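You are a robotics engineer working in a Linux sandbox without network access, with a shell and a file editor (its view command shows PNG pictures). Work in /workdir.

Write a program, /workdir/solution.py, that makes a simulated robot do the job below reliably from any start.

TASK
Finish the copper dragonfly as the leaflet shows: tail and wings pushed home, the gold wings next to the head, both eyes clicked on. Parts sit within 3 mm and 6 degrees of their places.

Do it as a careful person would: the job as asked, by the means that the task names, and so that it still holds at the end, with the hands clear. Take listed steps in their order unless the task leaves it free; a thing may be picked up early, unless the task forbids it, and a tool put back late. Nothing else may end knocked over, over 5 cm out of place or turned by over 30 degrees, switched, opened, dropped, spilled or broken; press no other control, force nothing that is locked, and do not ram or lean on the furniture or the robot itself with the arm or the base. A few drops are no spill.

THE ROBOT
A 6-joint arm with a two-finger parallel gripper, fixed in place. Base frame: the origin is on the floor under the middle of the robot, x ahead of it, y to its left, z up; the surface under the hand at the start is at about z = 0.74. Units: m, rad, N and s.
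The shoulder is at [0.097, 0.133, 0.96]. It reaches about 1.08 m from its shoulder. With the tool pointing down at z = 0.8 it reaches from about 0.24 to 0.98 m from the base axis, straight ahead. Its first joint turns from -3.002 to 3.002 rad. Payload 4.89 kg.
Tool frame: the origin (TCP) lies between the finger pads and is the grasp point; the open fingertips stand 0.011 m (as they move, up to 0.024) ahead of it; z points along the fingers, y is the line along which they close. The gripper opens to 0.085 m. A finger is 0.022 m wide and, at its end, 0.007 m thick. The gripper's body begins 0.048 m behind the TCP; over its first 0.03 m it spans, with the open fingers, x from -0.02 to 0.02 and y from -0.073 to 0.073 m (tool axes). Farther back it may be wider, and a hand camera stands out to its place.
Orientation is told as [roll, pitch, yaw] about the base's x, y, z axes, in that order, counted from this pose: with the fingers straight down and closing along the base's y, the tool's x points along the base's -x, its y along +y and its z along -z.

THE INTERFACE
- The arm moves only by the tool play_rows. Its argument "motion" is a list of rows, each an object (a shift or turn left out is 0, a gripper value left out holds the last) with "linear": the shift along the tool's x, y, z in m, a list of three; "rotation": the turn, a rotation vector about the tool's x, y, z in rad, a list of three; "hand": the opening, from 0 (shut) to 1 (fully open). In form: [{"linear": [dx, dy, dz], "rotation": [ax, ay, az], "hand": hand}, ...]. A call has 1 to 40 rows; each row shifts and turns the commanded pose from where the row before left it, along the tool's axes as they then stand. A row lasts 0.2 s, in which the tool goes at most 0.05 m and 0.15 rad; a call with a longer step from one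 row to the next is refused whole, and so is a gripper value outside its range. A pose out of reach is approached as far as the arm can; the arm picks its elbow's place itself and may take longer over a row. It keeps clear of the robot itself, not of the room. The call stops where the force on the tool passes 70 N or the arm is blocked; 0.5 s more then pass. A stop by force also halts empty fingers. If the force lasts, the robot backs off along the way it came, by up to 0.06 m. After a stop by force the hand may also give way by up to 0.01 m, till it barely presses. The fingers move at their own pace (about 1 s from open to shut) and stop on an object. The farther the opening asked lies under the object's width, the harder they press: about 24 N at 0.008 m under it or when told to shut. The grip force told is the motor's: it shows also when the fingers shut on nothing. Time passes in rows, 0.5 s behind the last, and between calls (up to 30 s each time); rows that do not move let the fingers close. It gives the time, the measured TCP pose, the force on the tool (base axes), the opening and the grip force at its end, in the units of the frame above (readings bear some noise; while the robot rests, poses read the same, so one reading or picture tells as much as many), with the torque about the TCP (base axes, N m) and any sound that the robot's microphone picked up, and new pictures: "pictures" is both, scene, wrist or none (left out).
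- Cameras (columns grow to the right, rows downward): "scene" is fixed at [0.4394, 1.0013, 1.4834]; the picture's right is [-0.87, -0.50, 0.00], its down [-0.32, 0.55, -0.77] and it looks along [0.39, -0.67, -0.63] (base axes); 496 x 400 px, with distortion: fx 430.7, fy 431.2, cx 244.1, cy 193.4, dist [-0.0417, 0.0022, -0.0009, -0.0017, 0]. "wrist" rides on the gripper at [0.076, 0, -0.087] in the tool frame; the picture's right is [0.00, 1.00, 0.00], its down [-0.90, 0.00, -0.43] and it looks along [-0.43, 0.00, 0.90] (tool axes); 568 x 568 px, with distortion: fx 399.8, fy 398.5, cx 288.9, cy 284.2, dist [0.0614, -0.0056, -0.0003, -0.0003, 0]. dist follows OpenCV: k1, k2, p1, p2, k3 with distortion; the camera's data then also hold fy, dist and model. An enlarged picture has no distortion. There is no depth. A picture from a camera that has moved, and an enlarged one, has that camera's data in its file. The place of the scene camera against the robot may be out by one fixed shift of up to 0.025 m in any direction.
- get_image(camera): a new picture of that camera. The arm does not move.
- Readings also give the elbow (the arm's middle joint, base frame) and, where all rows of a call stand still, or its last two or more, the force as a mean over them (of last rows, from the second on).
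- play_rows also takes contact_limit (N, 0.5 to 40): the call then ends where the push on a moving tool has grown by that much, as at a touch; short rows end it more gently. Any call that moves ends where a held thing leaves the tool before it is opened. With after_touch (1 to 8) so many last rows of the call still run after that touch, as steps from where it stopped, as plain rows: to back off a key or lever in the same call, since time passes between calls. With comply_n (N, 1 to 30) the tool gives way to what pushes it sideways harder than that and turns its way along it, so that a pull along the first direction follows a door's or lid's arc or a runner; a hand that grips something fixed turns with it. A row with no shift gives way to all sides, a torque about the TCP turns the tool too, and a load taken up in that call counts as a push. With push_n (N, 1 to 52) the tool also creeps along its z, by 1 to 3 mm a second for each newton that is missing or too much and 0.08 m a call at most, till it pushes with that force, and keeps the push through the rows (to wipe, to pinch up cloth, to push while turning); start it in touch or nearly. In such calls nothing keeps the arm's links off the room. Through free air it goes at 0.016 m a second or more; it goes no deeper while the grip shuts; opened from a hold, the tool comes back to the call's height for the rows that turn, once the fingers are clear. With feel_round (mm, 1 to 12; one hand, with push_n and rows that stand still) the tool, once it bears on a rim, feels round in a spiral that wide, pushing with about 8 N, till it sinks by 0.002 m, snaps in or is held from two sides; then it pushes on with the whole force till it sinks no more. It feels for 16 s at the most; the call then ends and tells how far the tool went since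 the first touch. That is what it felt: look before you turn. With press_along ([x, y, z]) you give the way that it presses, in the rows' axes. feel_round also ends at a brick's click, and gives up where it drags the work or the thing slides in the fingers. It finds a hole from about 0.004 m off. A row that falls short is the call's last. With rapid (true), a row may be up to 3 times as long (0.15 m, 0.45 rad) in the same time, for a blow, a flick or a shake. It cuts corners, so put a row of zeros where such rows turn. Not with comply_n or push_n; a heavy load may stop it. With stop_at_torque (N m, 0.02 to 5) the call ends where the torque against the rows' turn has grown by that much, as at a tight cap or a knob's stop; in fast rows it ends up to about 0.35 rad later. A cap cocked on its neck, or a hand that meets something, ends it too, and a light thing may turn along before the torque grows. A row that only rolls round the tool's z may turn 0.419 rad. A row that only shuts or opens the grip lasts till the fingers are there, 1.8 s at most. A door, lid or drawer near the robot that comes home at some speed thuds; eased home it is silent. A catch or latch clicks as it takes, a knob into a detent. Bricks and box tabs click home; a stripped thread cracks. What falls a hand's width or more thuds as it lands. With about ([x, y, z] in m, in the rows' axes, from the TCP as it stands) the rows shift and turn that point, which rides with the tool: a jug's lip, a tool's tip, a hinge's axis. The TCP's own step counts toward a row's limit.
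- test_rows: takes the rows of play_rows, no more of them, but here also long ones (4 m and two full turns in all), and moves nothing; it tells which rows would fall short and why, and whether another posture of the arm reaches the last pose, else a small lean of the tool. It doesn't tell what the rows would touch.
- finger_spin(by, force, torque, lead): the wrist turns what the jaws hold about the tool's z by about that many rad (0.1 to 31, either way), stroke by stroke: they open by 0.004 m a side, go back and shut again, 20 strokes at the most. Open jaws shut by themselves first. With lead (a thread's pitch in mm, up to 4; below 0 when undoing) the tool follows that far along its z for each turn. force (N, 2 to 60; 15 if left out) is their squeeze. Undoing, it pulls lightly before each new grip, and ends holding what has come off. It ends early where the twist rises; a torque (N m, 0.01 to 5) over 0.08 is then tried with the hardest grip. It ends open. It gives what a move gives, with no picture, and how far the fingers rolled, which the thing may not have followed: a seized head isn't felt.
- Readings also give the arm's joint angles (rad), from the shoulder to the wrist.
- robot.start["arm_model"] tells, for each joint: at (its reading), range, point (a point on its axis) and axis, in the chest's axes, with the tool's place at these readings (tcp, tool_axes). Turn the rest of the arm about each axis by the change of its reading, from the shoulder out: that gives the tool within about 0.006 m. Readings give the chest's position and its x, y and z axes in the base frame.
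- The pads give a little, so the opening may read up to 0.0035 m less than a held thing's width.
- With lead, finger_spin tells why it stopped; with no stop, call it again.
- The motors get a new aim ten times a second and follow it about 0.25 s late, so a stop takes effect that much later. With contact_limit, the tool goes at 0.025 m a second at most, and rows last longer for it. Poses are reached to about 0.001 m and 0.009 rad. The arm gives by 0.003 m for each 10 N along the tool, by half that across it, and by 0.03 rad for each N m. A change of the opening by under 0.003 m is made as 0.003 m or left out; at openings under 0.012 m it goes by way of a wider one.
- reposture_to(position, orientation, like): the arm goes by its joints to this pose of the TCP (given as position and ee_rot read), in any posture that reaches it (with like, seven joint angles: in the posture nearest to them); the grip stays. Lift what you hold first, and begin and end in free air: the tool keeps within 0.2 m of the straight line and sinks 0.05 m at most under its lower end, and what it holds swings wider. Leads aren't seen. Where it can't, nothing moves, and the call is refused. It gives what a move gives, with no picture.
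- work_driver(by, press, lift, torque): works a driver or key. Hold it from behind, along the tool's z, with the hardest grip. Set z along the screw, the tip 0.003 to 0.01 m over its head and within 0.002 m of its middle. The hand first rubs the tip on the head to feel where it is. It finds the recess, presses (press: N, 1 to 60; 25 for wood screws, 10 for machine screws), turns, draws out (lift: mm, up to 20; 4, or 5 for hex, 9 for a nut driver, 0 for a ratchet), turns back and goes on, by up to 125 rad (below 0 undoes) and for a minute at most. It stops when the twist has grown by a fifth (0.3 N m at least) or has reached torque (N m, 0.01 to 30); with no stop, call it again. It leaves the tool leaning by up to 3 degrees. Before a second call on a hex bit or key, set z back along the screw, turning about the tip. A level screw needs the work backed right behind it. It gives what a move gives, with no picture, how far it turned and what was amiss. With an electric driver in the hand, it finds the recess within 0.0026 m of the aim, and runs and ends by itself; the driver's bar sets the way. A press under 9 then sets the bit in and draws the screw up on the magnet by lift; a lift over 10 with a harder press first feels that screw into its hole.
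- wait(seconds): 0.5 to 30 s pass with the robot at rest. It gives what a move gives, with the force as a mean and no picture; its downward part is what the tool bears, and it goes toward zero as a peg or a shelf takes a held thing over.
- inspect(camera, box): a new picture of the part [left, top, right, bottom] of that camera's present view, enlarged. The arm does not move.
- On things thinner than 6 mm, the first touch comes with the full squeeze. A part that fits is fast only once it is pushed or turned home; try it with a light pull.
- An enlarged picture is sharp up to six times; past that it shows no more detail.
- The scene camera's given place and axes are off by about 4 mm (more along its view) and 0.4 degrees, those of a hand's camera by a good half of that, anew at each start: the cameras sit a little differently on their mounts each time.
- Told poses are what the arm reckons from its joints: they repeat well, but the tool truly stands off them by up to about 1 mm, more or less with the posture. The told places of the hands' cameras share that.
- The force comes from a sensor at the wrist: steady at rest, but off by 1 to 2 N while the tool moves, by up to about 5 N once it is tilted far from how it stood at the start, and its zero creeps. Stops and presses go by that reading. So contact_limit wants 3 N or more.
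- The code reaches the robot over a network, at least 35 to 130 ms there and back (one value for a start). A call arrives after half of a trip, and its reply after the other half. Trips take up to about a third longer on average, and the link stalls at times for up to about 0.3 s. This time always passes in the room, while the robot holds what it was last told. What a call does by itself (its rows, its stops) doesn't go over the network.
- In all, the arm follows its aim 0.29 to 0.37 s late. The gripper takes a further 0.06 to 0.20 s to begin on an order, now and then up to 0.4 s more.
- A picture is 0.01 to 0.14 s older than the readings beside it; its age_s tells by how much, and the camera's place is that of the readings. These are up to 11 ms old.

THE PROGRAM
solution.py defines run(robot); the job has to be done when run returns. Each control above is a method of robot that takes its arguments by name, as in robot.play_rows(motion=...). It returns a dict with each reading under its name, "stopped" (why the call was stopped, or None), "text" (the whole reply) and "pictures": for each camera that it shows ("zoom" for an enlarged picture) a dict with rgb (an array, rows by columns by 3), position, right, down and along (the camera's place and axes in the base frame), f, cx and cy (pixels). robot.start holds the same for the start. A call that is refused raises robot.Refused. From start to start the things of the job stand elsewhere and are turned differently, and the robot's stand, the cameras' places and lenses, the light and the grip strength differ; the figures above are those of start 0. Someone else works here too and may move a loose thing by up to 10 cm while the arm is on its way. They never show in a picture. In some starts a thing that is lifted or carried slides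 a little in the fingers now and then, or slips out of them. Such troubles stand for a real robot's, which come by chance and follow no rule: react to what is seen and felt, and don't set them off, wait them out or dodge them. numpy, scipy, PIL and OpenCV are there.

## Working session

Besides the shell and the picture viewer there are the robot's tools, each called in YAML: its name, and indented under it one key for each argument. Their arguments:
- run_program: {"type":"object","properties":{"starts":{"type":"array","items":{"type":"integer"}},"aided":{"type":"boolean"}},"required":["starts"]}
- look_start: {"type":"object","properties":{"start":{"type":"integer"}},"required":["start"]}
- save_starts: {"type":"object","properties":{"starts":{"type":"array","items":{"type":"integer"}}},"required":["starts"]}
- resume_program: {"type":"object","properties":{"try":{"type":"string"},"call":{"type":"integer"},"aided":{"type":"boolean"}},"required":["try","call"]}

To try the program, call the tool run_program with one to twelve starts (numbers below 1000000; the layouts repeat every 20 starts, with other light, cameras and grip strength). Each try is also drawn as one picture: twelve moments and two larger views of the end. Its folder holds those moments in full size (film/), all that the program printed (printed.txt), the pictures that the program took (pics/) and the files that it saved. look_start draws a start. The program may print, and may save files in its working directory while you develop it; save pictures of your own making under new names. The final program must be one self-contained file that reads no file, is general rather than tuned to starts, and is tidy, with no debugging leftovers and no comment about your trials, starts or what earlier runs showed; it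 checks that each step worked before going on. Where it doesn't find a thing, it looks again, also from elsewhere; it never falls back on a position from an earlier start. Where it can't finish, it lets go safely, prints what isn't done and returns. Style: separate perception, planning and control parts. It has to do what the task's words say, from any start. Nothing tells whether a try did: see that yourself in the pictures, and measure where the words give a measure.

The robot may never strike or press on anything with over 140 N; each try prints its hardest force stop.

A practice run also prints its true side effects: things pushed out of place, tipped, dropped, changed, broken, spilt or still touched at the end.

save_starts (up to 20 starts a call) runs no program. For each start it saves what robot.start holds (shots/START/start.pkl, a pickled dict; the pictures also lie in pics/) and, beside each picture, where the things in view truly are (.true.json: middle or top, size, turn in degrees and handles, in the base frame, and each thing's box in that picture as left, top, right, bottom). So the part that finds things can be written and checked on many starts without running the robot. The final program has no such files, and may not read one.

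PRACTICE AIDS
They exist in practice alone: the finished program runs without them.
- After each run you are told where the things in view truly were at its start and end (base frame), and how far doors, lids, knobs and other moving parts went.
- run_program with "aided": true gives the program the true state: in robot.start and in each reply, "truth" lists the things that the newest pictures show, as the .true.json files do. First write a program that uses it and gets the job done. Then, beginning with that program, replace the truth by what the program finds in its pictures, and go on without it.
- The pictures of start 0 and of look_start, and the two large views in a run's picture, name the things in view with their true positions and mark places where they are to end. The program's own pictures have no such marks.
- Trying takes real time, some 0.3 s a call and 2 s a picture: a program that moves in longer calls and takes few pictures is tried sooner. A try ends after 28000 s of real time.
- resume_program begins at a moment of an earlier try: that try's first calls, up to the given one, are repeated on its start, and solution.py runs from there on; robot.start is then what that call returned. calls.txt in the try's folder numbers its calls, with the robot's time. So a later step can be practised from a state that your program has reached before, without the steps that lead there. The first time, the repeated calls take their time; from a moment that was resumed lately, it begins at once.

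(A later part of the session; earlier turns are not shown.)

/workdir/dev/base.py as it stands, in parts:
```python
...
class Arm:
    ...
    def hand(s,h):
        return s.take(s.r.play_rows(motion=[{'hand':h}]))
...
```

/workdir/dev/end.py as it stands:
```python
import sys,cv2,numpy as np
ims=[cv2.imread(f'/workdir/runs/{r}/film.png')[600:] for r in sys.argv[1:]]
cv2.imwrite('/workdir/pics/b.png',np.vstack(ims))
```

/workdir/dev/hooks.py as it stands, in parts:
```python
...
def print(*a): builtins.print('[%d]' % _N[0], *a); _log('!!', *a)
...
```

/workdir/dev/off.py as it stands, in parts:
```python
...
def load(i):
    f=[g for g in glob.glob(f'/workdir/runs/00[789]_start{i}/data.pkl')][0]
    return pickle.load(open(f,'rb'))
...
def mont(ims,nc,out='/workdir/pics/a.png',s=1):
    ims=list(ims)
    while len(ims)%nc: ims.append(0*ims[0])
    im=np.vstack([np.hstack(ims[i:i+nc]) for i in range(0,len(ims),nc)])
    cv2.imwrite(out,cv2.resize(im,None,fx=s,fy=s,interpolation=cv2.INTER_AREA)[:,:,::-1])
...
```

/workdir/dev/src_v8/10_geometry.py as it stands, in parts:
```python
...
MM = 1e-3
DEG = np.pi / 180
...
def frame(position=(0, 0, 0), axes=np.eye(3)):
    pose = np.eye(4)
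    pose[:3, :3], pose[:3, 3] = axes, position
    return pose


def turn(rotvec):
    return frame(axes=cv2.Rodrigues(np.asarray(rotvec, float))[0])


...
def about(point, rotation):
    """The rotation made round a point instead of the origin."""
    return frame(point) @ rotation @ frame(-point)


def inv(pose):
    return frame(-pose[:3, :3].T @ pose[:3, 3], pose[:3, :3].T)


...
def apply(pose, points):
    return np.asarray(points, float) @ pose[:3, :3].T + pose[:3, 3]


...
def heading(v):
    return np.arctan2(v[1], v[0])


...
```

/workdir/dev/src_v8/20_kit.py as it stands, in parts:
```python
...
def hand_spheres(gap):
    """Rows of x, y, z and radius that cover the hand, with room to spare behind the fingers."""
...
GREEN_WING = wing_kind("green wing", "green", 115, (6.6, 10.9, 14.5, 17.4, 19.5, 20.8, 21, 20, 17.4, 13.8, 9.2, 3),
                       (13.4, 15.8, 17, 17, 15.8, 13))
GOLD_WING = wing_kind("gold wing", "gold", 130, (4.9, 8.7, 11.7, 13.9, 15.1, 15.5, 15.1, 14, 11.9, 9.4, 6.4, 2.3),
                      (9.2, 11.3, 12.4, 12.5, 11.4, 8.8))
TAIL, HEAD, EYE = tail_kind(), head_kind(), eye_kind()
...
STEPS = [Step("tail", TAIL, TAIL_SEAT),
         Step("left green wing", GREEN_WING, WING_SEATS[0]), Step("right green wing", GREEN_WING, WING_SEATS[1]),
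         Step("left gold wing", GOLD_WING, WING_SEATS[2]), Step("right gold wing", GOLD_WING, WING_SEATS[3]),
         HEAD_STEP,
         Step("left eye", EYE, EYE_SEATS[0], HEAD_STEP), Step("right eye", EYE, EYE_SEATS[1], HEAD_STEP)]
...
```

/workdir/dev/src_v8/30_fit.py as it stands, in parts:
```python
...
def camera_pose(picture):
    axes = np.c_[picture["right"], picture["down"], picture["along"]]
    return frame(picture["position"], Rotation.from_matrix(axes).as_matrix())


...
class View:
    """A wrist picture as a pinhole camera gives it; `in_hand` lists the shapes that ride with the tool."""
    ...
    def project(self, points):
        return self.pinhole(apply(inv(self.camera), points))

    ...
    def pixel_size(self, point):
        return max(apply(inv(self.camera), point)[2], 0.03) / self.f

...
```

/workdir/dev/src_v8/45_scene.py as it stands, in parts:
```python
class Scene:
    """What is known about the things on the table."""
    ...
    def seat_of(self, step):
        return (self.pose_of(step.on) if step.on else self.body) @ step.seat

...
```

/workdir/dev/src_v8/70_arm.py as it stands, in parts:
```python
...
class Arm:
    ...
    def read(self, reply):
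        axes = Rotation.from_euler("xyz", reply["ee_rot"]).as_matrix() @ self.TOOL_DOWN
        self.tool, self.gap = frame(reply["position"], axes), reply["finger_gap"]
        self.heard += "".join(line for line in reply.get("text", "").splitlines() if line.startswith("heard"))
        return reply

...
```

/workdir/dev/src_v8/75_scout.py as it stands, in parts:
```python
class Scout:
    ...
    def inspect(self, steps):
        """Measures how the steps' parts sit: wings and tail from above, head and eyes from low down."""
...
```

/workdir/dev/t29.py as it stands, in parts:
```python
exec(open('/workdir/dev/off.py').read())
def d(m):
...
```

run_program:
  starts: [64,65,66,68,69,70,71,73,80,82,83,95]
  aided: false

```text
start 64: the program ran to its end; ended at 571 s after 282 calls; force stops 0; side effects: none; picture: runs/032_start64/film.png
truly, at the start (base frame, m): dragonfly body middle [0.756, -0.017, 0.817], turned -107.0 degrees; narrow gold wing middle [0.522, 0.256, 0.774], turned 93.0 degrees; narrow gold wing middle [0.651, -0.217, 0.774], turned -96.0 degrees; broad green wing middle [0.607, 0.252, 0.774], turned 93.0 degrees; broad green wing middle [0.736, -0.219, 0.774], turned -96.0 degrees; jointed tail middle [0.821, -0.23, 0.774], turned -96.0 degrees; dragonfly head middle [0.701, 0.235, 0.772], turned -78.0 degrees; bead eye middle [0.624, -0.066, 0.748], turned 16.0 degrees; bead eye middle [0.569, -0.068, 0.748], turned 30.0 degrees; head board middle [0.605, 0.255, 0.756], turned -87.0 degrees; dragonfly leaflet middle [0.895, 0.345, 0.873], turned -88.0 degrees
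truly, at the end (base frame, m): dragonfly body middle [0.756, -0.017, 0.817], turned -107.0 degrees; narrow gold wing middle [0.755, 0.072, 0.905], turned 84.0 degrees; narrow gold wing middle [0.706, -0.09, 0.905], turned -118.0 degrees; broad green wing middle [0.806, 0.047, 0.903], turned 58.0 degrees; broad green wing middle [0.762, -0.098, 0.903], turned -92.0 degrees; jointed tail middle [0.849, -0.045, 0.899], turned -16.0 degrees; dragonfly head middle [0.712, -0.003, 0.887], turned -106.0 degrees; bead eye middle [0.708, -0.016, 0.904], turned 83.0 degrees; bead eye middle [0.715, 0.01, 0.904], turned -122.0 degrees; tail board middle [0.734, -0.221, 0.757], turned -96.0 degrees; head board middle [0.605, 0.255, 0.756], turned -87.0 degrees; dragonfly leaflet middle [0.895, 0.345, 0.873], turned -88.0 degrees
The dragonfly is finished.

start 65: the program ran to its end; ended at 598 s after 282 calls; force stops 0; side effects: none; picture: runs/032_start65/film.png
truly, at the start (base frame, m): dragonfly body middle [0.823, 0.071, 0.817], turned -14.0 degrees; narrow gold wing middle [0.595, 0.397, 0.774], turned 112.0 degrees; narrow gold wing middle [0.763, -0.196, 0.774], turned -75.0 degrees; broad green wing middle [0.677, 0.421, 0.774], turned 112.0 degrees; broad green wing middle [0.843, -0.166, 0.774], turned -75.0 degrees; jointed tail middle [0.926, -0.147, 0.774], turned -75.0 degrees; dragonfly head middle [0.885, 0.306, 0.754], turned 94.0 degrees; bead eye middle [0.639, 0.122, 0.748], turned 62.0 degrees; bead eye middle [0.623, -0.024, 0.748], turned 63.0 degrees
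truly, at the end (base frame, m): dragonfly body middle [0.823, 0.071, 0.817], turned -14.0 degrees; narrow gold wing middle [0.735, 0.065, 0.905], turned 177.0 degrees; narrow gold wing middle [0.899, 0.025, 0.905], turned -25.0 degrees; broad green wing middle [0.756, 0.118, 0.903], turned 151.0 degrees; broad green wing middle [0.904, 0.082, 0.903], turned 1.0 degrees; jointed tail middle [0.846, 0.166, 0.899], turned 77.0 degrees; dragonfly head middle [0.812, 0.026, 0.887], turned -13.0 degrees; bead eye middle [0.825, 0.023, 0.904], turned -167.0 degrees; bead eye middle [0.799, 0.029, 0.904], turned 105.0 degrees; tail board middle [0.841, -0.17, 0.757], turned -75.0 degrees
The dragonfly is finished.

start 66: the program ran to its end; ended at 974 s after 423 calls; force stops 0; side effects: none; picture: runs/032_start66/film.png
truly, at the start (base frame, m): dragonfly body middle [0.843, 0.141, 0.817], turned -3.0 degrees; narrow gold wing middle [0.608, 0.349, 0.774], turned 82.0 degrees; narrow gold wing middle [0.68, -0.079, 0.774], turned -102.0 degrees; broad green wing middle [0.691, 0.33, 0.774], turned 82.0 degrees; broad green wing middle [0.765, -0.089, 0.774], turned -102.0 degrees; jointed tail middle [0.848, -0.109, 0.774], turned -102.0 degrees; dragonfly head middle [0.796, 0.294, 0.772], turned 131.0 degrees; bead eye middle [0.685, 0.154, 0.748], turned 113.0 degrees; bead eye middle [0.608, 0.139, 0.748], turned 16.0 degrees; tail board middle [0.762, -0.091, 0.757], turned -102.0 degrees
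truly, at the end (base frame, m): dragonfly body middle [0.843, 0.141, 0.817], turned -3.0 degrees; narrow gold wing middle [0.758, 0.12, 0.905], turned -172.0 degrees; narrow gold wing middle [0.926, 0.109, 0.905], turned -14.0 degrees; broad green wing middle [0.769, 0.176, 0.903], turned 161.0 degrees; broad green wing middle [0.921, 0.166, 0.903], turned 12.0 degrees; jointed tail middle [0.849, 0.239, 0.899], turned 87.0 degrees; dragonfly head middle [0.841, 0.095, 0.887], turned -3.0 degrees; bead eye middle [0.854, 0.095, 0.904], turned 135.0 degrees; bead eye middle [0.827, 0.096, 0.904], turned 48.0 degrees; tail board middle [0.762, -0.091, 0.757], turned -102.0 degrees; head board middle [0.689, 0.333, 0.756], turned -98.0 degrees
Looking again, as the green wing slipped out of the fingers.
Looking again, as the head slipped out of the fingers.
The dragonfly is finished.

start 68: the program ran to its end; ended at 793 s after 350 calls; force stops 0; side effects: none; picture: runs/032_start68/film.png
truly, at the start (base frame, m): dragonfly body middle [0.718, 0.137, 0.817], turned 98.0 degrees; narrow gold wing middle [0.497, 0.43, 0.774], turned 89.0 degrees; narrow gold wing middle [0.685, -0.088, 0.774], turned -104.0 degrees; broad green wing middle [0.581, 0.421, 0.774], turned 89.0 degrees; broad green wing middle [0.769, -0.102, 0.774], turned -104.0 degrees; jointed tail middle [0.851, -0.125, 0.774], turned -104.0 degrees; dragonfly head middle [0.756, 0.27, 0.754], turned -12.0 degrees; bead eye middle [0.588, 0.114, 0.748], turned -9.0 degrees; bead eye middle [0.493, 0.073, 0.748], turned -151.0 degrees; tail board middle [0.766, -0.104, 0.757], turned -104.0 degrees
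truly, at the end (base frame, m): dragonfly body middle [0.718, 0.137, 0.817], turned 98.0 degrees; narrow gold wing middle [0.757, 0.058, 0.905], turned -71.0 degrees; narrow gold wing middle [0.733, 0.224, 0.905], turned 87.0 degrees; broad green wing middle [0.7, 0.058, 0.903], turned -97.0 degrees; broad green wing middle [0.678, 0.208, 0.903], turned 113.0 degrees; jointed tail middle [0.621, 0.124, 0.9], turned -172.0 degrees; dragonfly head middle [0.764, 0.144, 0.887], turned 98.0 degrees; bead eye middle [0.762, 0.157, 0.904], turned -148.0 degrees; bead eye middle [0.765, 0.13, 0.904], turned 116.0 degrees; tail board middle [0.766, -0.104, 0.757], turned -104.0 degrees; dragonfly leaflet middle [0.954, 0.428, 0.873], turned -77.0 degrees; head board middle [0.579, 0.423, 0.756], turned -91.0 degrees
Looking again, as the head is not where it was.
The dragonfly is finished.

start 69: the program ran to its end; ended at 643 s after 309 calls; force stops 0; side effects: none; picture: runs/032_start69/film.png
truly, at the start (base frame, m): dragonfly body middle [0.843, 0.142, 0.817], turned -158.0 degrees; narrow gold wing middle [0.726, 0.37, 0.774], turned 116.0 degrees; narrow gold wing middle [0.721, -0.101, 0.774], turned -104.0 degrees; broad green wing middle [0.806, 0.4, 0.774], turned 116.0 degrees; broad green wing middle [0.806, -0.114, 0.774], turned -104.0 degrees; jointed tail middle [0.888, -0.136, 0.774], turned -104.0 degrees; dragonfly head middle [0.903, 0.327, 0.754], turned 63.0 degrees; bead eye middle [0.7, 0.037, 0.748], turned 103.0 degrees; bead eye middle [0.634, 0.169, 0.748], turned -31.0 degrees
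truly, at the end (base frame, m): dragonfly body middle [0.843, 0.142, 0.817], turned -158.0 degrees; narrow gold wing middle [0.911, 0.198, 0.905], turned 33.0 degrees; narrow gold wing middle [0.755, 0.135, 0.905], turned -169.0 degrees; broad green wing middle [0.925, 0.142, 0.903], turned 7.0 degrees; broad green wing middle [0.784, 0.086, 0.903], turned -143.0 degrees; jointed tail middle [0.88, 0.051, 0.9], turned -68.0 degrees; dragonfly head middle [0.826, 0.184, 0.887], turned -159.0 degrees; bead eye middle [0.813, 0.179, 0.904], turned -71.0 degrees; bead eye middle [0.838, 0.189, 0.904], turned 52.0 degrees; head board middle [0.802, 0.401, 0.756], turned -64.0 degrees; tail board middle [0.803, -0.116, 0.757], turned -104.0 degrees; dragonfly leaflet middle [1.079, 0.478, 0.873], turned -84.0 degrees
Looking again, as the head is not where it was.
The dragonfly is finished.

start 70: the program ran to its end; ended at 669 s after 320 calls; force stops 0; side effects: none; picture: runs/032_start70/film.png
truly, at the start (base frame, m): dragonfly body middle [0.827, 0.177, 0.817], turned 5.0 degrees; narrow gold wing middle [0.706, 0.368, 0.774], turned 121.0 degrees; narrow gold wing middle [0.666, -0.139, 0.774], turned -55.0 degrees; broad green wing middle [0.783, 0.406, 0.774], turned 121.0 degrees; broad green wing middle [0.732, -0.084, 0.774], turned -55.0 degrees; jointed tail middle [0.803, -0.037, 0.774], turned -55.0 degrees; dragonfly head middle [0.884, 0.379, 0.772], turned 172.0 degrees; bead eye middle [0.661, 0.205, 0.748], turned -135.0 degrees; bead eye middle [0.603, 0.222, 0.748], turned -163.0 degrees; tail board middle [0.731, -0.088, 0.757], turned -55.0 degrees
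truly, at the end (base frame, m): dragonfly body middle [0.827, 0.177, 0.817], turned 5.0 degrees; narrow gold wing middle [0.913, 0.159, 0.905], turned -6.0 degrees; narrow gold wing middle [0.746, 0.143, 0.905], turned -164.0 degrees; broad green wing middle [0.748, 0.2, 0.903], turned 170.0 degrees; broad green wing middle [0.9, 0.214, 0.903], turned 20.0 degrees; jointed tail middle [0.818, 0.275, 0.9], turned 95.0 degrees; dragonfly head middle [0.831, 0.132, 0.887], turned -175.0 degrees; bead eye middle [0.845, 0.133, 0.904], turned -123.0 degrees; bead eye middle [0.818, 0.13, 0.904], turned -179.0 degrees; tail board middle [0.731, -0.088, 0.757], turned -55.0 degrees; head board middle [0.779, 0.407, 0.756], turned -59.0 degrees; dragonfly leaflet middle [1.085, 0.417, 0.873], turned -86.0 degrees
Looking again, as the green wing slipped out of the fingers.
The dragonfly is finished.

start 71: the program ran to its end; ended at 880 s after 387 calls; force stops 0; side effects: none; picture: runs/032_start71/film.png
truly, at the start (base frame, m): dragonfly body middle [0.707, 0.182, 0.817], turned -114.0 degrees; narrow gold wing middle [0.643, 0.466, 0.774], turned 89.0 degrees; narrow gold wing middle [0.666, -0.128, 0.774], turned -65.0 degrees; broad green wing middle [0.728, 0.457, 0.774], turned 89.0 degrees; broad green wing middle [0.74, -0.085, 0.774], turned -65.0 degrees; jointed tail middle [0.818, -0.051, 0.774], turned -65.0 degrees; dragonfly head middle [0.857, 0.407, 0.754], turned 108.0 degrees; bead eye middle [0.686, 0.304, 0.748], turned 38.0 degrees; bead eye middle [0.588, 0.189, 0.748], turned 29.0 degrees; tail board middle [0.739, -0.088, 0.757], turned -65.0 degrees
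truly, at the end (base frame, m): dragonfly body middle [0.707, 0.182, 0.817], turned -114.0 degrees; narrow gold wing middle [0.648, 0.116, 0.905], turned -125.0 degrees; narrow gold wing middle [0.718, 0.269, 0.905], turned 77.0 degrees; broad green wing middle [0.766, 0.239, 0.903], turned 51.0 degrees; broad green wing middle [0.703, 0.1, 0.903], turned -99.0 degrees; jointed tail middle [0.796, 0.141, 0.9], turned -24.0 degrees; dragonfly head middle [0.665, 0.2, 0.887], turned 66.0 degrees; bead eye middle [0.66, 0.188, 0.904], turned 134.0 degrees; bead eye middle [0.671, 0.213, 0.904], turned 150.0 degrees; head board middle [0.725, 0.46, 0.756], turned -91.0 degrees; tail board middle [0.739, -0.088, 0.757], turned -65.0 degrees
Looking again, as the head slipped out of the fingers.
Looking again, as the head slipped out of the fingers.
The dragonfly is finished.

start 73: the program ran to its end; ended at 701 s after 317 calls; force stops 0; side effects: none; picture: runs/032_start73/film.png
truly, at the start (base frame, m): dragonfly body middle [0.6, 0.14, 0.817], turned -86.0 degrees; narrow gold wing middle [0.476, 0.375, 0.774], turned 83.0 degrees; narrow gold wing middle [0.68, -0.129, 0.774], turned -74.0 degrees; broad green wing middle [0.56, 0.358, 0.774], turned 83.0 degrees; broad green wing middle [0.759, -0.098, 0.774], turned -74.0 degrees; jointed tail middle [0.842, -0.078, 0.774], turned -74.0 degrees; dragonfly head middle [0.649, 0.272, 0.772], turned -84.0 degrees; bead eye middle [0.501, 0.228, 0.748], turned 110.0 degrees; bead eye middle [0.567, -0.03, 0.748], turned 123.0 degrees; head board middle [0.557, 0.36, 0.756], turned -97.0 degrees; dragonfly leaflet middle [0.91, 0.353, 0.873], turned -70.0 degrees
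truly, at the end (base frame, m): dragonfly body middle [0.6, 0.14, 0.817], turned -86.0 degrees; narrow gold wing middle [0.579, 0.054, 0.905], turned -97.0 degrees; narrow gold wing middle [0.567, 0.222, 0.905], turned 105.0 degrees; broad green wing middle [0.635, 0.066, 0.903], turned -71.0 degrees; broad green wing middle [0.625, 0.218, 0.903], turned 79.0 degrees; jointed tail middle [0.697, 0.147, 0.899], turned 5.0 degrees; dragonfly head middle [0.554, 0.137, 0.887], turned -85.0 degrees; bead eye middle [0.553, 0.15, 0.904], turned 23.0 degrees; bead eye middle [0.555, 0.123, 0.904], turned 16.0 degrees; head board middle [0.557, 0.36, 0.756], turned -97.0 degrees; tail board middle [0.758, -0.102, 0.757], turned -74.0 degrees
The dragonfly is finished.

start 80: the program ran to its end; ended at 992 s after 422 calls; force stops 0; side effects: none; picture: runs/032_start80/film.png
truly, at the start (base frame, m): dragonfly body middle [0.787, 0.286, 0.817], turned -178.0 degrees; narrow gold wing middle [0.734, 0.567, 0.774], turned 71.0 degrees; narrow gold wing middle [0.74, -0.013, 0.774], turned -55.0 degrees; broad green wing middle [0.812, 0.532, 0.774], turned 71.0 degrees; broad green wing middle [0.806, 0.042, 0.774], turned -55.0 degrees; jointed tail middle [0.877, 0.088, 0.774], turned -55.0 degrees; bead eye middle [0.684, 0.275, 0.748], turned 151.0 degrees; bead eye middle [0.651, 0.22, 0.748], turned 22.0 degrees
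truly, at the end (base frame, m): dragonfly body middle [0.787, 0.286, 0.817], turned -178.0 degrees; narrow gold wing middle [0.702, 0.31, 0.905], turned 171.0 degrees; narrow gold wing middle [0.871, 0.315, 0.905], turned 13.0 degrees; broad green wing middle [0.712, 0.254, 0.903], turned -163.0 degrees; broad green wing middle [0.864, 0.259, 0.903], turned -13.0 degrees; jointed tail middle [0.791, 0.188, 0.899], turned -88.0 degrees; dragonfly head middle [0.786, 0.332, 0.887], turned -178.0 degrees; bead eye middle [0.799, 0.333, 0.904], turned -45.0 degrees; bead eye middle [0.772, 0.332, 0.904], turned -39.0 degrees; head board middle [0.81, 0.535, 0.756], turned -109.0 degrees; tail board middle [0.805, 0.038, 0.757], turned -55.0 degrees; dragonfly leaflet middle [1.082, 0.578, 0.873], turned -91.0 degrees
Looking again, as the head slipped out of the fingers.
Looking again, as the head slipped out of the fingers.
The dragonfly is finished.

start 82: the program ran to its end; ended at 664 s after 309 calls; force stops 0; side effects: none; picture: runs/032_start82/film.png
truly, at the start (base frame, m): dragonfly body middle [0.693, 0.253, 0.817], turned -10.0 degrees; narrow gold wing middle [0.554, 0.491, 0.774], turned 106.0 degrees; narrow gold wing middle [0.666, 0.003, 0.774], turned -72.0 degrees; broad green wing middle [0.638, 0.507, 0.774], turned 106.0 degrees; broad green wing middle [0.745, 0.036, 0.774], turned -72.0 degrees; jointed tail middle [0.826, 0.06, 0.774], turned -72.0 degrees; dragonfly head middle [0.729, 0.363, 0.752], turned 11.0 degrees; bead eye middle [0.487, 0.285, 0.748], turned -7.0 degrees; bead eye middle [0.529, 0.307, 0.748], turned 158.0 degrees; tail board middle [0.743, 0.033, 0.757], turned -72.0 degrees
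truly, at the end (base frame, m): dragonfly body middle [0.693, 0.253, 0.817], turned -10.0 degrees; narrow gold wing middle [0.606, 0.24, 0.905], turned -179.0 degrees; narrow gold wing middle [0.772, 0.212, 0.905], turned -21.0 degrees; broad green wing middle [0.623, 0.295, 0.903], turned 155.0 degrees; broad green wing middle [0.773, 0.269, 0.903], turned 5.0 degrees; jointed tail middle [0.71, 0.349, 0.899], turned 80.0 degrees; dragonfly head middle [0.685, 0.207, 0.887], turned -9.0 degrees; bead eye middle [0.699, 0.205, 0.904], turned -131.0 degrees; bead eye middle [0.672, 0.21, 0.904], turned 141.0 degrees; tail board middle [0.743, 0.033, 0.757], turned -72.0 degrees; head board middle [0.635, 0.509, 0.756], turned -74.0 degrees
The dragonfly is finished.

start 83: the program ran to its end; ended at 652 s after 294 calls; force stops 0; side effects: none; picture: runs/032_start83/film.png
truly, at the start (base frame, m): dragonfly body middle [0.708, 0.15, 0.817], turned 101.0 degrees; narrow gold wing middle [0.536, 0.449, 0.774], turned 78.0 degrees; narrow gold wing middle [0.708, -0.101, 0.774], turned -81.0 degrees; broad green wing middle [0.617, 0.425, 0.774], turned 78.0 degrees; broad green wing middle [0.791, -0.08, 0.774], turned -81.0 degrees; jointed tail middle [0.875, -0.07, 0.774], turned -81.0 degrees; dragonfly head middle [0.693, 0.37, 0.772], turned -102.0 degrees; bead eye middle [0.584, 0.208, 0.748], turned -76.0 degrees; bead eye middle [0.568, 0.137, 0.748], turned 37.0 degrees; tail board middle [0.789, -0.083, 0.757], turned -81.0 degrees
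truly, at the end (base frame, m): dragonfly body middle [0.708, 0.149, 0.817], turned 101.0 degrees; narrow gold wing middle [0.75, 0.072, 0.905], turned -68.0 degrees; narrow gold wing middle [0.717, 0.237, 0.905], turned 90.0 degrees; broad green wing middle [0.694, 0.069, 0.903], turned -94.0 degrees; broad green wing middle [0.664, 0.218, 0.903], turned 116.0 degrees; jointed tail middle [0.612, 0.13, 0.899], turned -168.0 degrees; dragonfly head middle [0.753, 0.159, 0.887], turned -80.0 degrees; bead eye middle [0.755, 0.145, 0.904], turned -130.0 degrees; bead eye middle [0.751, 0.172, 0.904], turned 151.0 degrees; tail board middle [0.789, -0.083, 0.757], turned -81.0 degrees; head board middle [0.615, 0.427, 0.756], turned -102.0 degrees; dragonfly leaflet middle [0.947, 0.516, 0.873], turned -82.0 degrees
The dragonfly is finished.

start 95: the program ran to its end; ended at 797 s after 357 calls; force stops 0; side effects: none; picture: runs/032_start95/film.png
truly, at the start (base frame, m): dragonfly body middle [0.913, 0.111, 0.817], turned -162.0 degrees; narrow gold wing middle [0.747, 0.4, 0.774], turned 97.0 degrees; narrow gold wing middle [0.775, -0.176, 0.774], turned -57.0 degrees; broad green wing middle [0.832, 0.403, 0.774], turned 97.0 degrees; broad green wing middle [0.842, -0.123, 0.774], turned -57.0 degrees; jointed tail middle [0.914, -0.078, 0.774], turned -57.0 degrees; dragonfly head middle [0.976, 0.356, 0.752], turned 105.0 degrees; bead eye middle [0.791, 0.149, 0.748], turned 68.0 degrees; bead eye middle [0.701, 0.129, 0.748], turned -72.0 degrees
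truly, at the end (base frame, m): dragonfly body middle [0.913, 0.111, 0.817], turned -162.0 degrees; narrow gold wing middle [0.985, 0.163, 0.905], turned 29.0 degrees; narrow gold wing middle [0.825, 0.11, 0.905], turned -172.0 degrees; broad green wing middle [0.85, 0.06, 0.903], turned -147.0 degrees; broad green wing middle [0.995, 0.106, 0.903], turned 3.0 degrees; jointed tail middle [0.943, 0.018, 0.9], turned -72.0 degrees; dragonfly head middle [0.899, 0.155, 0.887], turned 18.0 degrees; bead eye middle [0.887, 0.151, 0.904], turned 158.0 degrees; bead eye middle [0.912, 0.159, 0.904], turned -87.0 degrees; head board middle [0.829, 0.405, 0.756], turned -83.0 degrees; tail board middle [0.841, -0.127, 0.757], turned -57.0 degrees
Looking again, as a move was cut short.
The dragonfly is finished.
```

```bash
cd /workdir && cat > dev/measure.py <<'EOF'
exec(open('/workdir/dev/off.py').read())
# rows: start, then x y z yaw for body, gold, gold, green, green, tail, head, eye, eye (mm, deg)
kinds=[GOLD_WING,GOLD_WING,GREEN_WING,GREEN_WING,TAIL,HEAD,EYE,EYE]
for line in sys.stdin:
    v=np.array(line.replace(',',' ').split(),float); s,v=int(v[0]),v[1:].reshape(-1,4)
    sc=Scene(); sc.body=frame((*v[0,:2]*MM,.88))@turn(Z*(v[0,3]-90)*DEG); E=[];A=[];used=set()
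    for k,r in zip(kinds,v[1:]):
        e,st=min(((np.linalg.norm(apply(sc.seat_of(st),k.shape.middle)/MM-r[:3]),st) for st in STEPS if st.kind is k),key=lambda p:p[0]); used.add(st); E.append(e)
        if k is not EYE:
            p=180 if k is HEAD else 360; A.append(abs((r[3]-heading(sc.seat_of(st)[:3,0])/DEG+p/2)%p-p/2))
    print(s,'seats',len(used),'worst %.1f mm %.0f deg'%(max(E),max(A)),np.round(E,1))
EOF
python dev/measure.py <<'EOF'
64 756 -17 817 -107, 755 72 905 84, 706 -90 905 -118, 806 47 903 58, 762 -98 903 -92, 849 -45 899 -16, 712 -3 887 -106, 708 -16 904 0, 715 10 904 0
65 823 71 817 -14, 735 65 905 177, 899 25 905 -25, 756 118 903 151, 904 82 903 1, 846 166 899 77, 812 26 887 -13, 825 23 904 0, 799 29 904 0
66 843 141 817 -3, 758 120 905 -172, 926 109 905 -14, 769 176 903 161, 921 166 903 12, 849 239 899 87, 841 95 887 -3, 854 95 904 0, 827 96 904 0
68 718 137 817 98, 757 58 905 -71, 733 224 905 87, 700 58 903 -97, 678 208 903 113, 621 124 900 -172, 764 144 887 98, 762 157 904 0, 765 130 904 0
69 843 142 817 -158, 911 198 905 33, 755 135 905 -169, 925 142 903 7, 784 86 903 -143, 880 51 900 -68, 826 184 887 -159, 813 179 904 0, 838 189 904 0
70 827 177 817 5, 913 159 905 -6, 746 143 905 -164, 748 200 903 170, 900 214 903 20, 818 275 900 95, 831 132 887 -175, 845 133 904 0, 818 130 904 0
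71 707 182 817 -114, 648 116 905 -125, 718 269 905 77, 766 239 903 51, 703 100 903 -99, 796 141 900 -24, 665 200 887 66, 660 188 904 0, 671 213 904 0
73 600 140 817 -86, 579 54 905 -97, 567 222 905 105, 635 66 903 -71, 625 218 903 79, 697 147 899 5, 554 137 887 -85, 553 150 904 0, 555 123 904 0
80 787 286 817 -178, 702 310 905 171, 871 315 905 13, 712 254 903 -163, 864 259 903 -13, 791 188 899 -88, 786 332 887 -178, 799 333 904 0, 772 332 904 0
82 693 253 817 -10, 606 240 905 -179, 772 212 905 -21, 623 295 903 155, 773 269 903 5, 710 349 899 80, 685 207 887 -9, 699 205 904 0, 672 210 904 0
83 708 149 817 101, 750 72 905 -68, 717 237 905 90, 694 69 903 -94, 664 218 903 116, 612 130 899 -168, 753 159 887 -80, 755 145 904 0, 751 172 904 0
95 913 111 817 -162, 985 163 905 29, 825 110 905 -172, 850 60 903 -147, 995 106 903 3, 943 18 900 -72, 899 155 887 18, 887 151 904 0, 912 159 904 0
EOF
python - <<'EOF'
import glob,json,numpy as np
d='/workdir/runs/032_start95'
calls=[l.split() for l in open(d+'/calls.txt')]
g=[int(c[0]) for c in calls if c[-1]=='get_image']; print(g); n=g[6]
pc=[c[0] for c in calls if c[-1] in('inspect','get_image')]
fs=dict(zip(pc,sorted(glob.glob(d+'/pics/*.png'))[-len(pc):]))
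for c in calls[n-24:n]:
    f=fs.get(c[0]); j=f and json.load(open(f[:-4]+'.json'))
    print(*c,*((f.split('/')[-1],np.round(j['position'],3),np.round(j['along'],2)) if f else ()))
EOF
python dev/end.py 032_start66 032_start71 032_start80 032_start95
```

```text
64 seats 8 worst 2.7 mm 1 deg [2.7 2.4 1.9 1.9 2.3 0.7 0.5 1.2]
65 seats 8 worst 2.7 mm 1 deg [2.3 2.7 2.1 2.1 2.5 0.6 0.3 0.7]
66 seats 8 worst 2.7 mm 1 deg [2.5 2.7 2.4 2.3 2.7 0.6 0.7 0.4]
68 seats 8 worst 2.4 mm 0 deg [2.4 2.3 2.  1.9 1.7 0.9 0.5 0.5]
69 seats 8 worst 2.3 mm 1 deg [2.3 2.3 2.3 1.9 1.8 0.9 0.7 0.8]
70 seats 8 worst 2.6 mm 0 deg [2.6 2.2 2.3 2.2 2.  1.  0.9 0.5]
71 seats 8 worst 2.6 mm 0 deg [2.4 2.6 2.3 2.2 2.1 0.9 0.7 0.6]
73 seats 8 worst 2.4 mm 1 deg [2.4 2.4 2.1 2.2 2.3 0.6 0.4 0.4]
80 seats 8 worst 2.8 mm 0 deg [2.3 2.8 2.  2.  2.6 0.8 0.6 0.6]
82 seats 8 worst 2.7 mm 1 deg [2.5 2.7 2.1 2.  2.3 0.9 0.8 0.4]
83 seats 8 worst 2.7 mm 1 deg [2.1 2.7 2.  2.1 2.5 1.3 0.9 1.1]
95 seats 8 worst 2.6 mm 1 deg [2.6 2.3 1.9 2.2 1.5 0.6 1.2 0.5]
[3, 5, 7, 9, 11, 13, 281, 283, 285, 287, 289, 291]
258 584.2 s play_rows
259 584.3 s inspect 297_zoom.png [0.896 0.162 1.079] [ 0.12 -0.41 -0.9 ]
260 584.5 s inspect 298_zoom.png [0.896 0.162 1.079] [ 0.13 -0.41 -0.9 ]
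261 585.9 s play_rows
262 588.8 s play_rows
263 590.0 s play_rows
264 590.0 s inspect 302_zoom.png [0.876 0.226 1.01 ] [ 0.13 -0.41 -0.9 ]
265 591.2 s play_rows
266 592.1 s play_rows
267 593.0 s play_rows
268 598.1 s play_rows
269 599.4 s play_rows
270 601.8 s play_rows
271 605.8 s play_rows
272 605.8 s inspect 310_zoom.png [0.862 0.269 1.005] [ 0.27 -0.86 -0.43]
273 615.1 s play_rows
274 615.2 s inspect 313_zoom.png [0.719 0.137 1.073] [ 0.4   0.07 -0.91]
275 616.8 s play_rows
276 619.9 s play_rows
277 627.6 s play_rows
278 636.1 s play_rows
279 637.8 s play_rows
280 641.8 s play_rows
281 641.9 s get_image 320_wrist.png [ 0.519 -0.133  1.326] [ 0.41 -0.11 -0.9 ]
```

View /workdir/runs/032_start95/film.png

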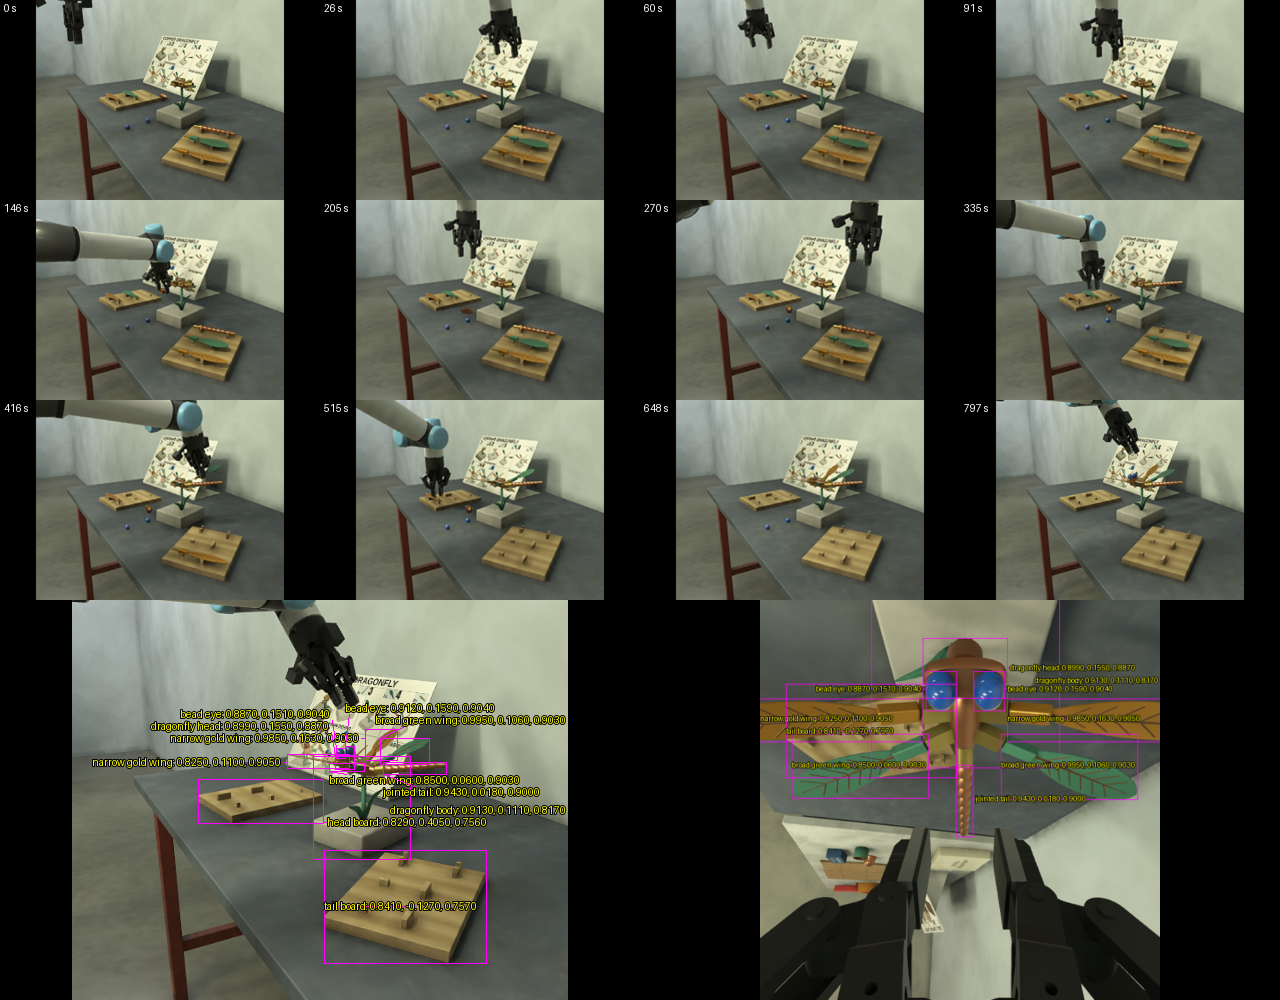

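```bash
cd /workdir && cp solution.py dev/final_v8.py && cat > solution.py <<'EOF'
import cv2, numpy as np
def run(robot):
    s = robot.start
    print(s["stopped"], s["position"], s["ee_rot"], s["wrist_force"], s["wrist_torque"])
    r = robot.wait(seconds=1); print(r["wrist_force"], r["wrist_torque"])
    a = robot.get_image(camera="wrist")["pictures"]["wrist"]["rgb"]
    b = robot.inspect(camera="scene", box=[150, 100, 330, 280])["pictures"]["zoom"]["rgb"]
    cv2.imwrite("probe.png", np.hstack([cv2.resize(np.asarray(i, np.uint8), (600, 600)) for i in (a, b)])[:, :, ::-1])
EOF
python - <<'EOF'
exec(open('/workdir/dev/off.py').read())
for st in (STEPS[0],STEPS[1],STEPS[3]):
    for droop in (0,1,1.5,2):
        P=frame(Z*.88)@st.seat@about(-X*.009,turn(Y*droop*DEG)); Rz=turn(Z*heading(P[:3,0]))
        c=apply(inv(Rz)@P,st.kind.shape.corners); m=apply(Rz,(c.min(0)+c.max(0))/2)/MM; m2=apply(P,st.kind.shape.middle)/MM
        print(st.kind.name,droop,'upright box: r %.1f z %.1f | own middle: r %.1f z %.1f'%(np.hypot(*m[:2]),m[2],np.hypot(*m2[:2]),m2[2]))
EOF
```

```text
tail 0 upright box: r 96.7 z 900.8 | own middle: r 96.9 z 901.2
tail 1 upright box: r 97.0 z 899.9 | own middle: r 97.2 z 900.2
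tail 1.5 upright box: r 97.1 z 899.4 | own middle: r 97.3 z 899.7
tail 2 upright box: r 97.3 z 898.9 | own middle: r 97.4 z 899.2
green wing 0 upright box: r 80.7 z 904.3 | own middle: r 80.8 z 904.8
green wing 1 upright box: r 81.0 z 903.3 | own middle: r 81.1 z 903.9
green wing 1.5 upright box: r 81.2 z 902.8 | own middle: r 81.3 z 903.4
green wing 2 upright box: r 81.3 z 902.4 | own middle: r 81.4 z 902.9
gold wing 0 upright box: r 87.3 z 906.6 | own middle: r 87.4 z 907.1
gold wing 1 upright box: r 87.7 z 905.5 | own middle: r 87.7 z 906.1
gold wing 1.5 upright box: r 87.8 z 905.0 | own middle: r 87.9 z 905.5
gold wing 2 upright box: r 88.0 z 904.4 | own middle: r 88.1 z 905.0
```

resume_program:
  try: "032_start95"
  call: 277

```text
start 95: the program ran to its end; ended at 629 s after 3 calls; force stops 0; side effects: none; picture: runs/033_start95/film.png
truly, at the start (base frame, m): dragonfly body middle [0.913, 0.111, 0.817], turned -162.0 degrees; narrow gold wing middle [0.747, 0.4, 0.774], turned 97.0 degrees; narrow gold wing middle [0.775, -0.176, 0.774], turned -57.0 degrees; broad green wing middle [0.832, 0.403, 0.774], turned 97.0 degrees; broad green wing middle [0.842, -0.123, 0.774], turned -57.0 degrees; jointed tail middle [0.914, -0.078, 0.774], turned -57.0 degrees; dragonfly head middle [0.976, 0.356, 0.752], turned 105.0 degrees; bead eye middle [0.791, 0.149, 0.748], turned 68.0 degrees; bead eye middle [0.701, 0.129, 0.748], turned -72.0 degrees
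truly, at the end (base frame, m): dragonfly body middle [0.913, 0.111, 0.817], turned -162.0 degrees; narrow gold wing middle [0.985, 0.163, 0.905], turned 29.0 degrees; narrow gold wing middle [0.825, 0.11, 0.905], turned -172.0 degrees; broad green wing middle [0.85, 0.06, 0.903], turned -147.0 degrees; broad green wing middle [0.995, 0.106, 0.903], turned 3.0 degrees; jointed tail middle [0.943, 0.018, 0.9], turned -72.0 degrees; dragonfly head middle [0.899, 0.155, 0.887], turned 18.0 degrees; bead eye middle [0.791, 0.149, 0.748], turned 68.0 degrees; bead eye middle [0.701, 0.129, 0.748], turned -72.0 degrees; head board middle [0.829, 0.405, 0.756], turned -83.0 degrees; tail board middle [0.841, -0.127, 0.757], turned -57.0 degrees
stopped in row 13: the force on the tool changed by as much as was asked; the commanded pose now lies on the row's line, as far along as the tool got [0.7845, 0.1585, 0.8181] [-0.002, -0.209, -0.978] [0.9, 0.5, -1.2] [-0.08, 0.15, -0.02]
[0.9, 0.3, -0.8] [-0.05, 0.14, -0.02]
```

```bash
cd /workdir && cp dev/final_v8.py solution.py && md5sum solution.py && ls -d runs/033* && cp runs/033*/probe.png pics/a.png
```

```text
6ea7c9aa67b53e899c4b88c2b1e720b9  solution.py
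runs/033_start95
```

View /workdir/pics/a.png

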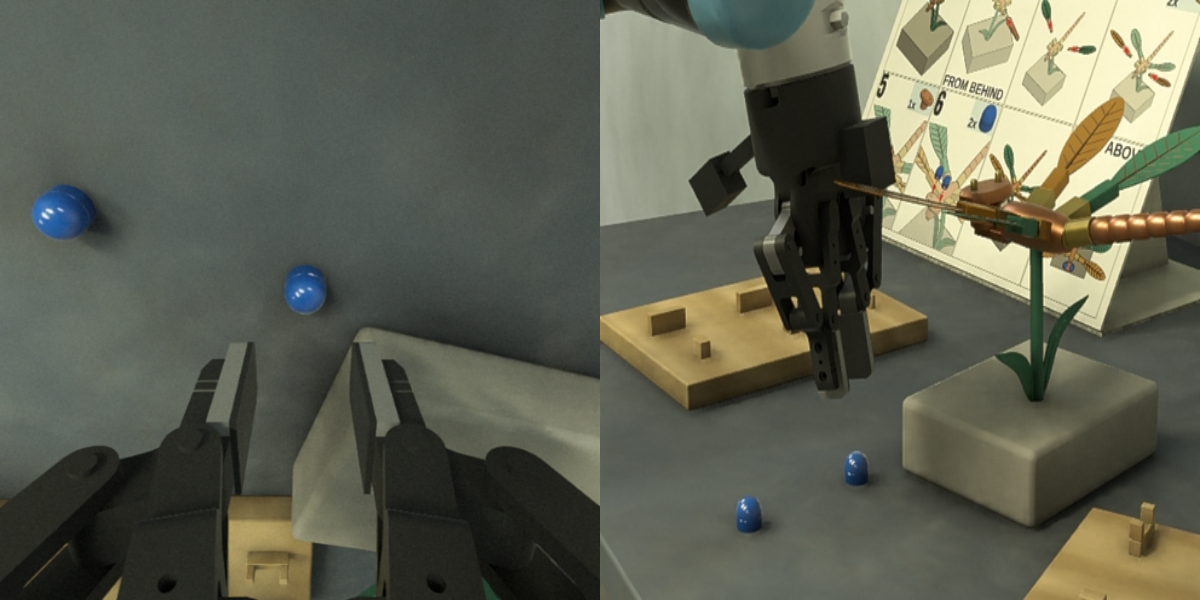

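```bash
cd /workdir && cat > solution.py <<'EOF'
import cv2, numpy as np, pickle
from scipy.spatial.transform import Rotation as R
def run(robot):
    s = robot.start; out = []
    sc = robot.get_image(camera="scene")["pictures"]["scene"]
    def shot(r):
        A = R.from_euler("xyz", r["ee_rot"]).as_matrix() @ np.diag([-1., 1, -1])
        p = np.array(r["position"]) - 0.11 * A[:, 2] - sc["position"]
        u, v = p @ sc["right"] / (p @ sc["along"]) * sc["f"] + sc["cx"], p @ sc["down"] / (p @ sc["along"]) * sc["f"] + sc["cy"]
        u, v = int(u), int(max(v, 55))
        out.append((r["position"], A, r["finger_gap"], robot.inspect(camera="scene", box=[u - 55, v - 55, u + 55, v + 55])["pictures"]["zoom"]))
        return A
    A = shot(s)
    r = robot.play_rows(motion=[{"linear": (A.T @ np.array([-0.02, 0.01, 0.005])).tolist()}] * 6 + [{"rotation": [0, 0.1045, 0]}] * 2)
    shot(r)
    for k in range(6):
        r = robot.play_rows(motion=[{"rotation": [0, 0, -0.131]}] * 4)
        shot(r)
    pickle.dump(out, open("hand.pkl", "wb"))
EOF
```

```text
(no output)
```

resume_program:
  try: "032_start95"
  call: 277

```text
start 95: the program ran to its end; ended at 640 s after 16 calls; force stops 0; side effects: none; picture: runs/034_start95/film.png
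truly, at the start (base frame, m): dragonfly body middle [0.913, 0.111, 0.817], turned -162.0 degrees; narrow gold wing middle [0.747, 0.4, 0.774], turned 97.0 degrees; narrow gold wing middle [0.775, -0.176, 0.774], turned -57.0 degrees; broad green wing middle [0.832, 0.403, 0.774], turned 97.0 degrees; broad green wing middle [0.842, -0.123, 0.774], turned -57.0 degrees; jointed tail middle [0.914, -0.078, 0.774], turned -57.0 degrees; dragonfly head middle [0.976, 0.356, 0.752], turned 105.0 degrees; bead eye middle [0.791, 0.149, 0.748], turned 68.0 degrees; bead eye middle [0.701, 0.129, 0.748], turned -72.0 degrees
truly, at the end (base frame, m): dragonfly body middle [0.913, 0.111, 0.817], turned -162.0 degrees; narrow gold wing middle [0.985, 0.163, 0.905], turned 29.0 degrees; narrow gold wing middle [0.825, 0.11, 0.905], turned -172.0 degrees; broad green wing middle [0.85, 0.06, 0.903], turned -147.0 degrees; broad green wing middle [0.995, 0.106, 0.903], turned 3.0 degrees; jointed tail middle [0.943, 0.018, 0.9], turned -72.0 degrees; dragonfly head middle [0.899, 0.155, 0.887], turned 18.0 degrees; bead eye middle [0.791, 0.149, 0.748], turned 68.0 degrees; bead eye middle [0.701, 0.129, 0.748], turned -72.0 degrees; head board middle [0.829, 0.405, 0.756], turned -83.0 degrees; tail board middle [0.841, -0.127, 0.757], turned -57.0 degrees
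```

```bash
cd /workdir && cp dev/final_v8.py solution.py && cat > dev/t30.py <<'EOF'
exec(open('/workdir/dev/off.py').read())
ims=[]
for pos,A,gap,p in pickle.load(open(glob.glob('/workdir/runs/034*/hand.pkl')[0],'rb')):
    tool=frame(pos,A); v=View(p,camera_pose(p),tool,[]); im=(255*(v.rgb/255.)**0.55).astype(np.uint8)
    h=hand_spheres(round(gap,3)); m=np.zeros(im.shape[:2],np.uint8)
    for c,r in zip(apply(tool,h[:,:3]),h[:,3]): cv2.circle(m,tuple(v.project(c).round().astype(int)),int(r/v.pixel_size(c)),1,-1)
    cv2.drawContours(im,cv2.findContours(m,cv2.RETR_EXTERNAL,cv2.CHAIN_APPROX_NONE)[0],-1,(255,0,0),1)
    e=apply(inv(tool),v.camera[:3,3]); cv2.putText(im,'az %.0f  %.2f mm/px'%(heading(e)/DEG,v.pixel_size(tool[:3,3])/MM),(5,20),0,0.7,(0,0,255),2)
    ims.append(im)
mont(ims,4,s=0.85)
EOF
python dev/t30.py
```

```text
(no output)
```

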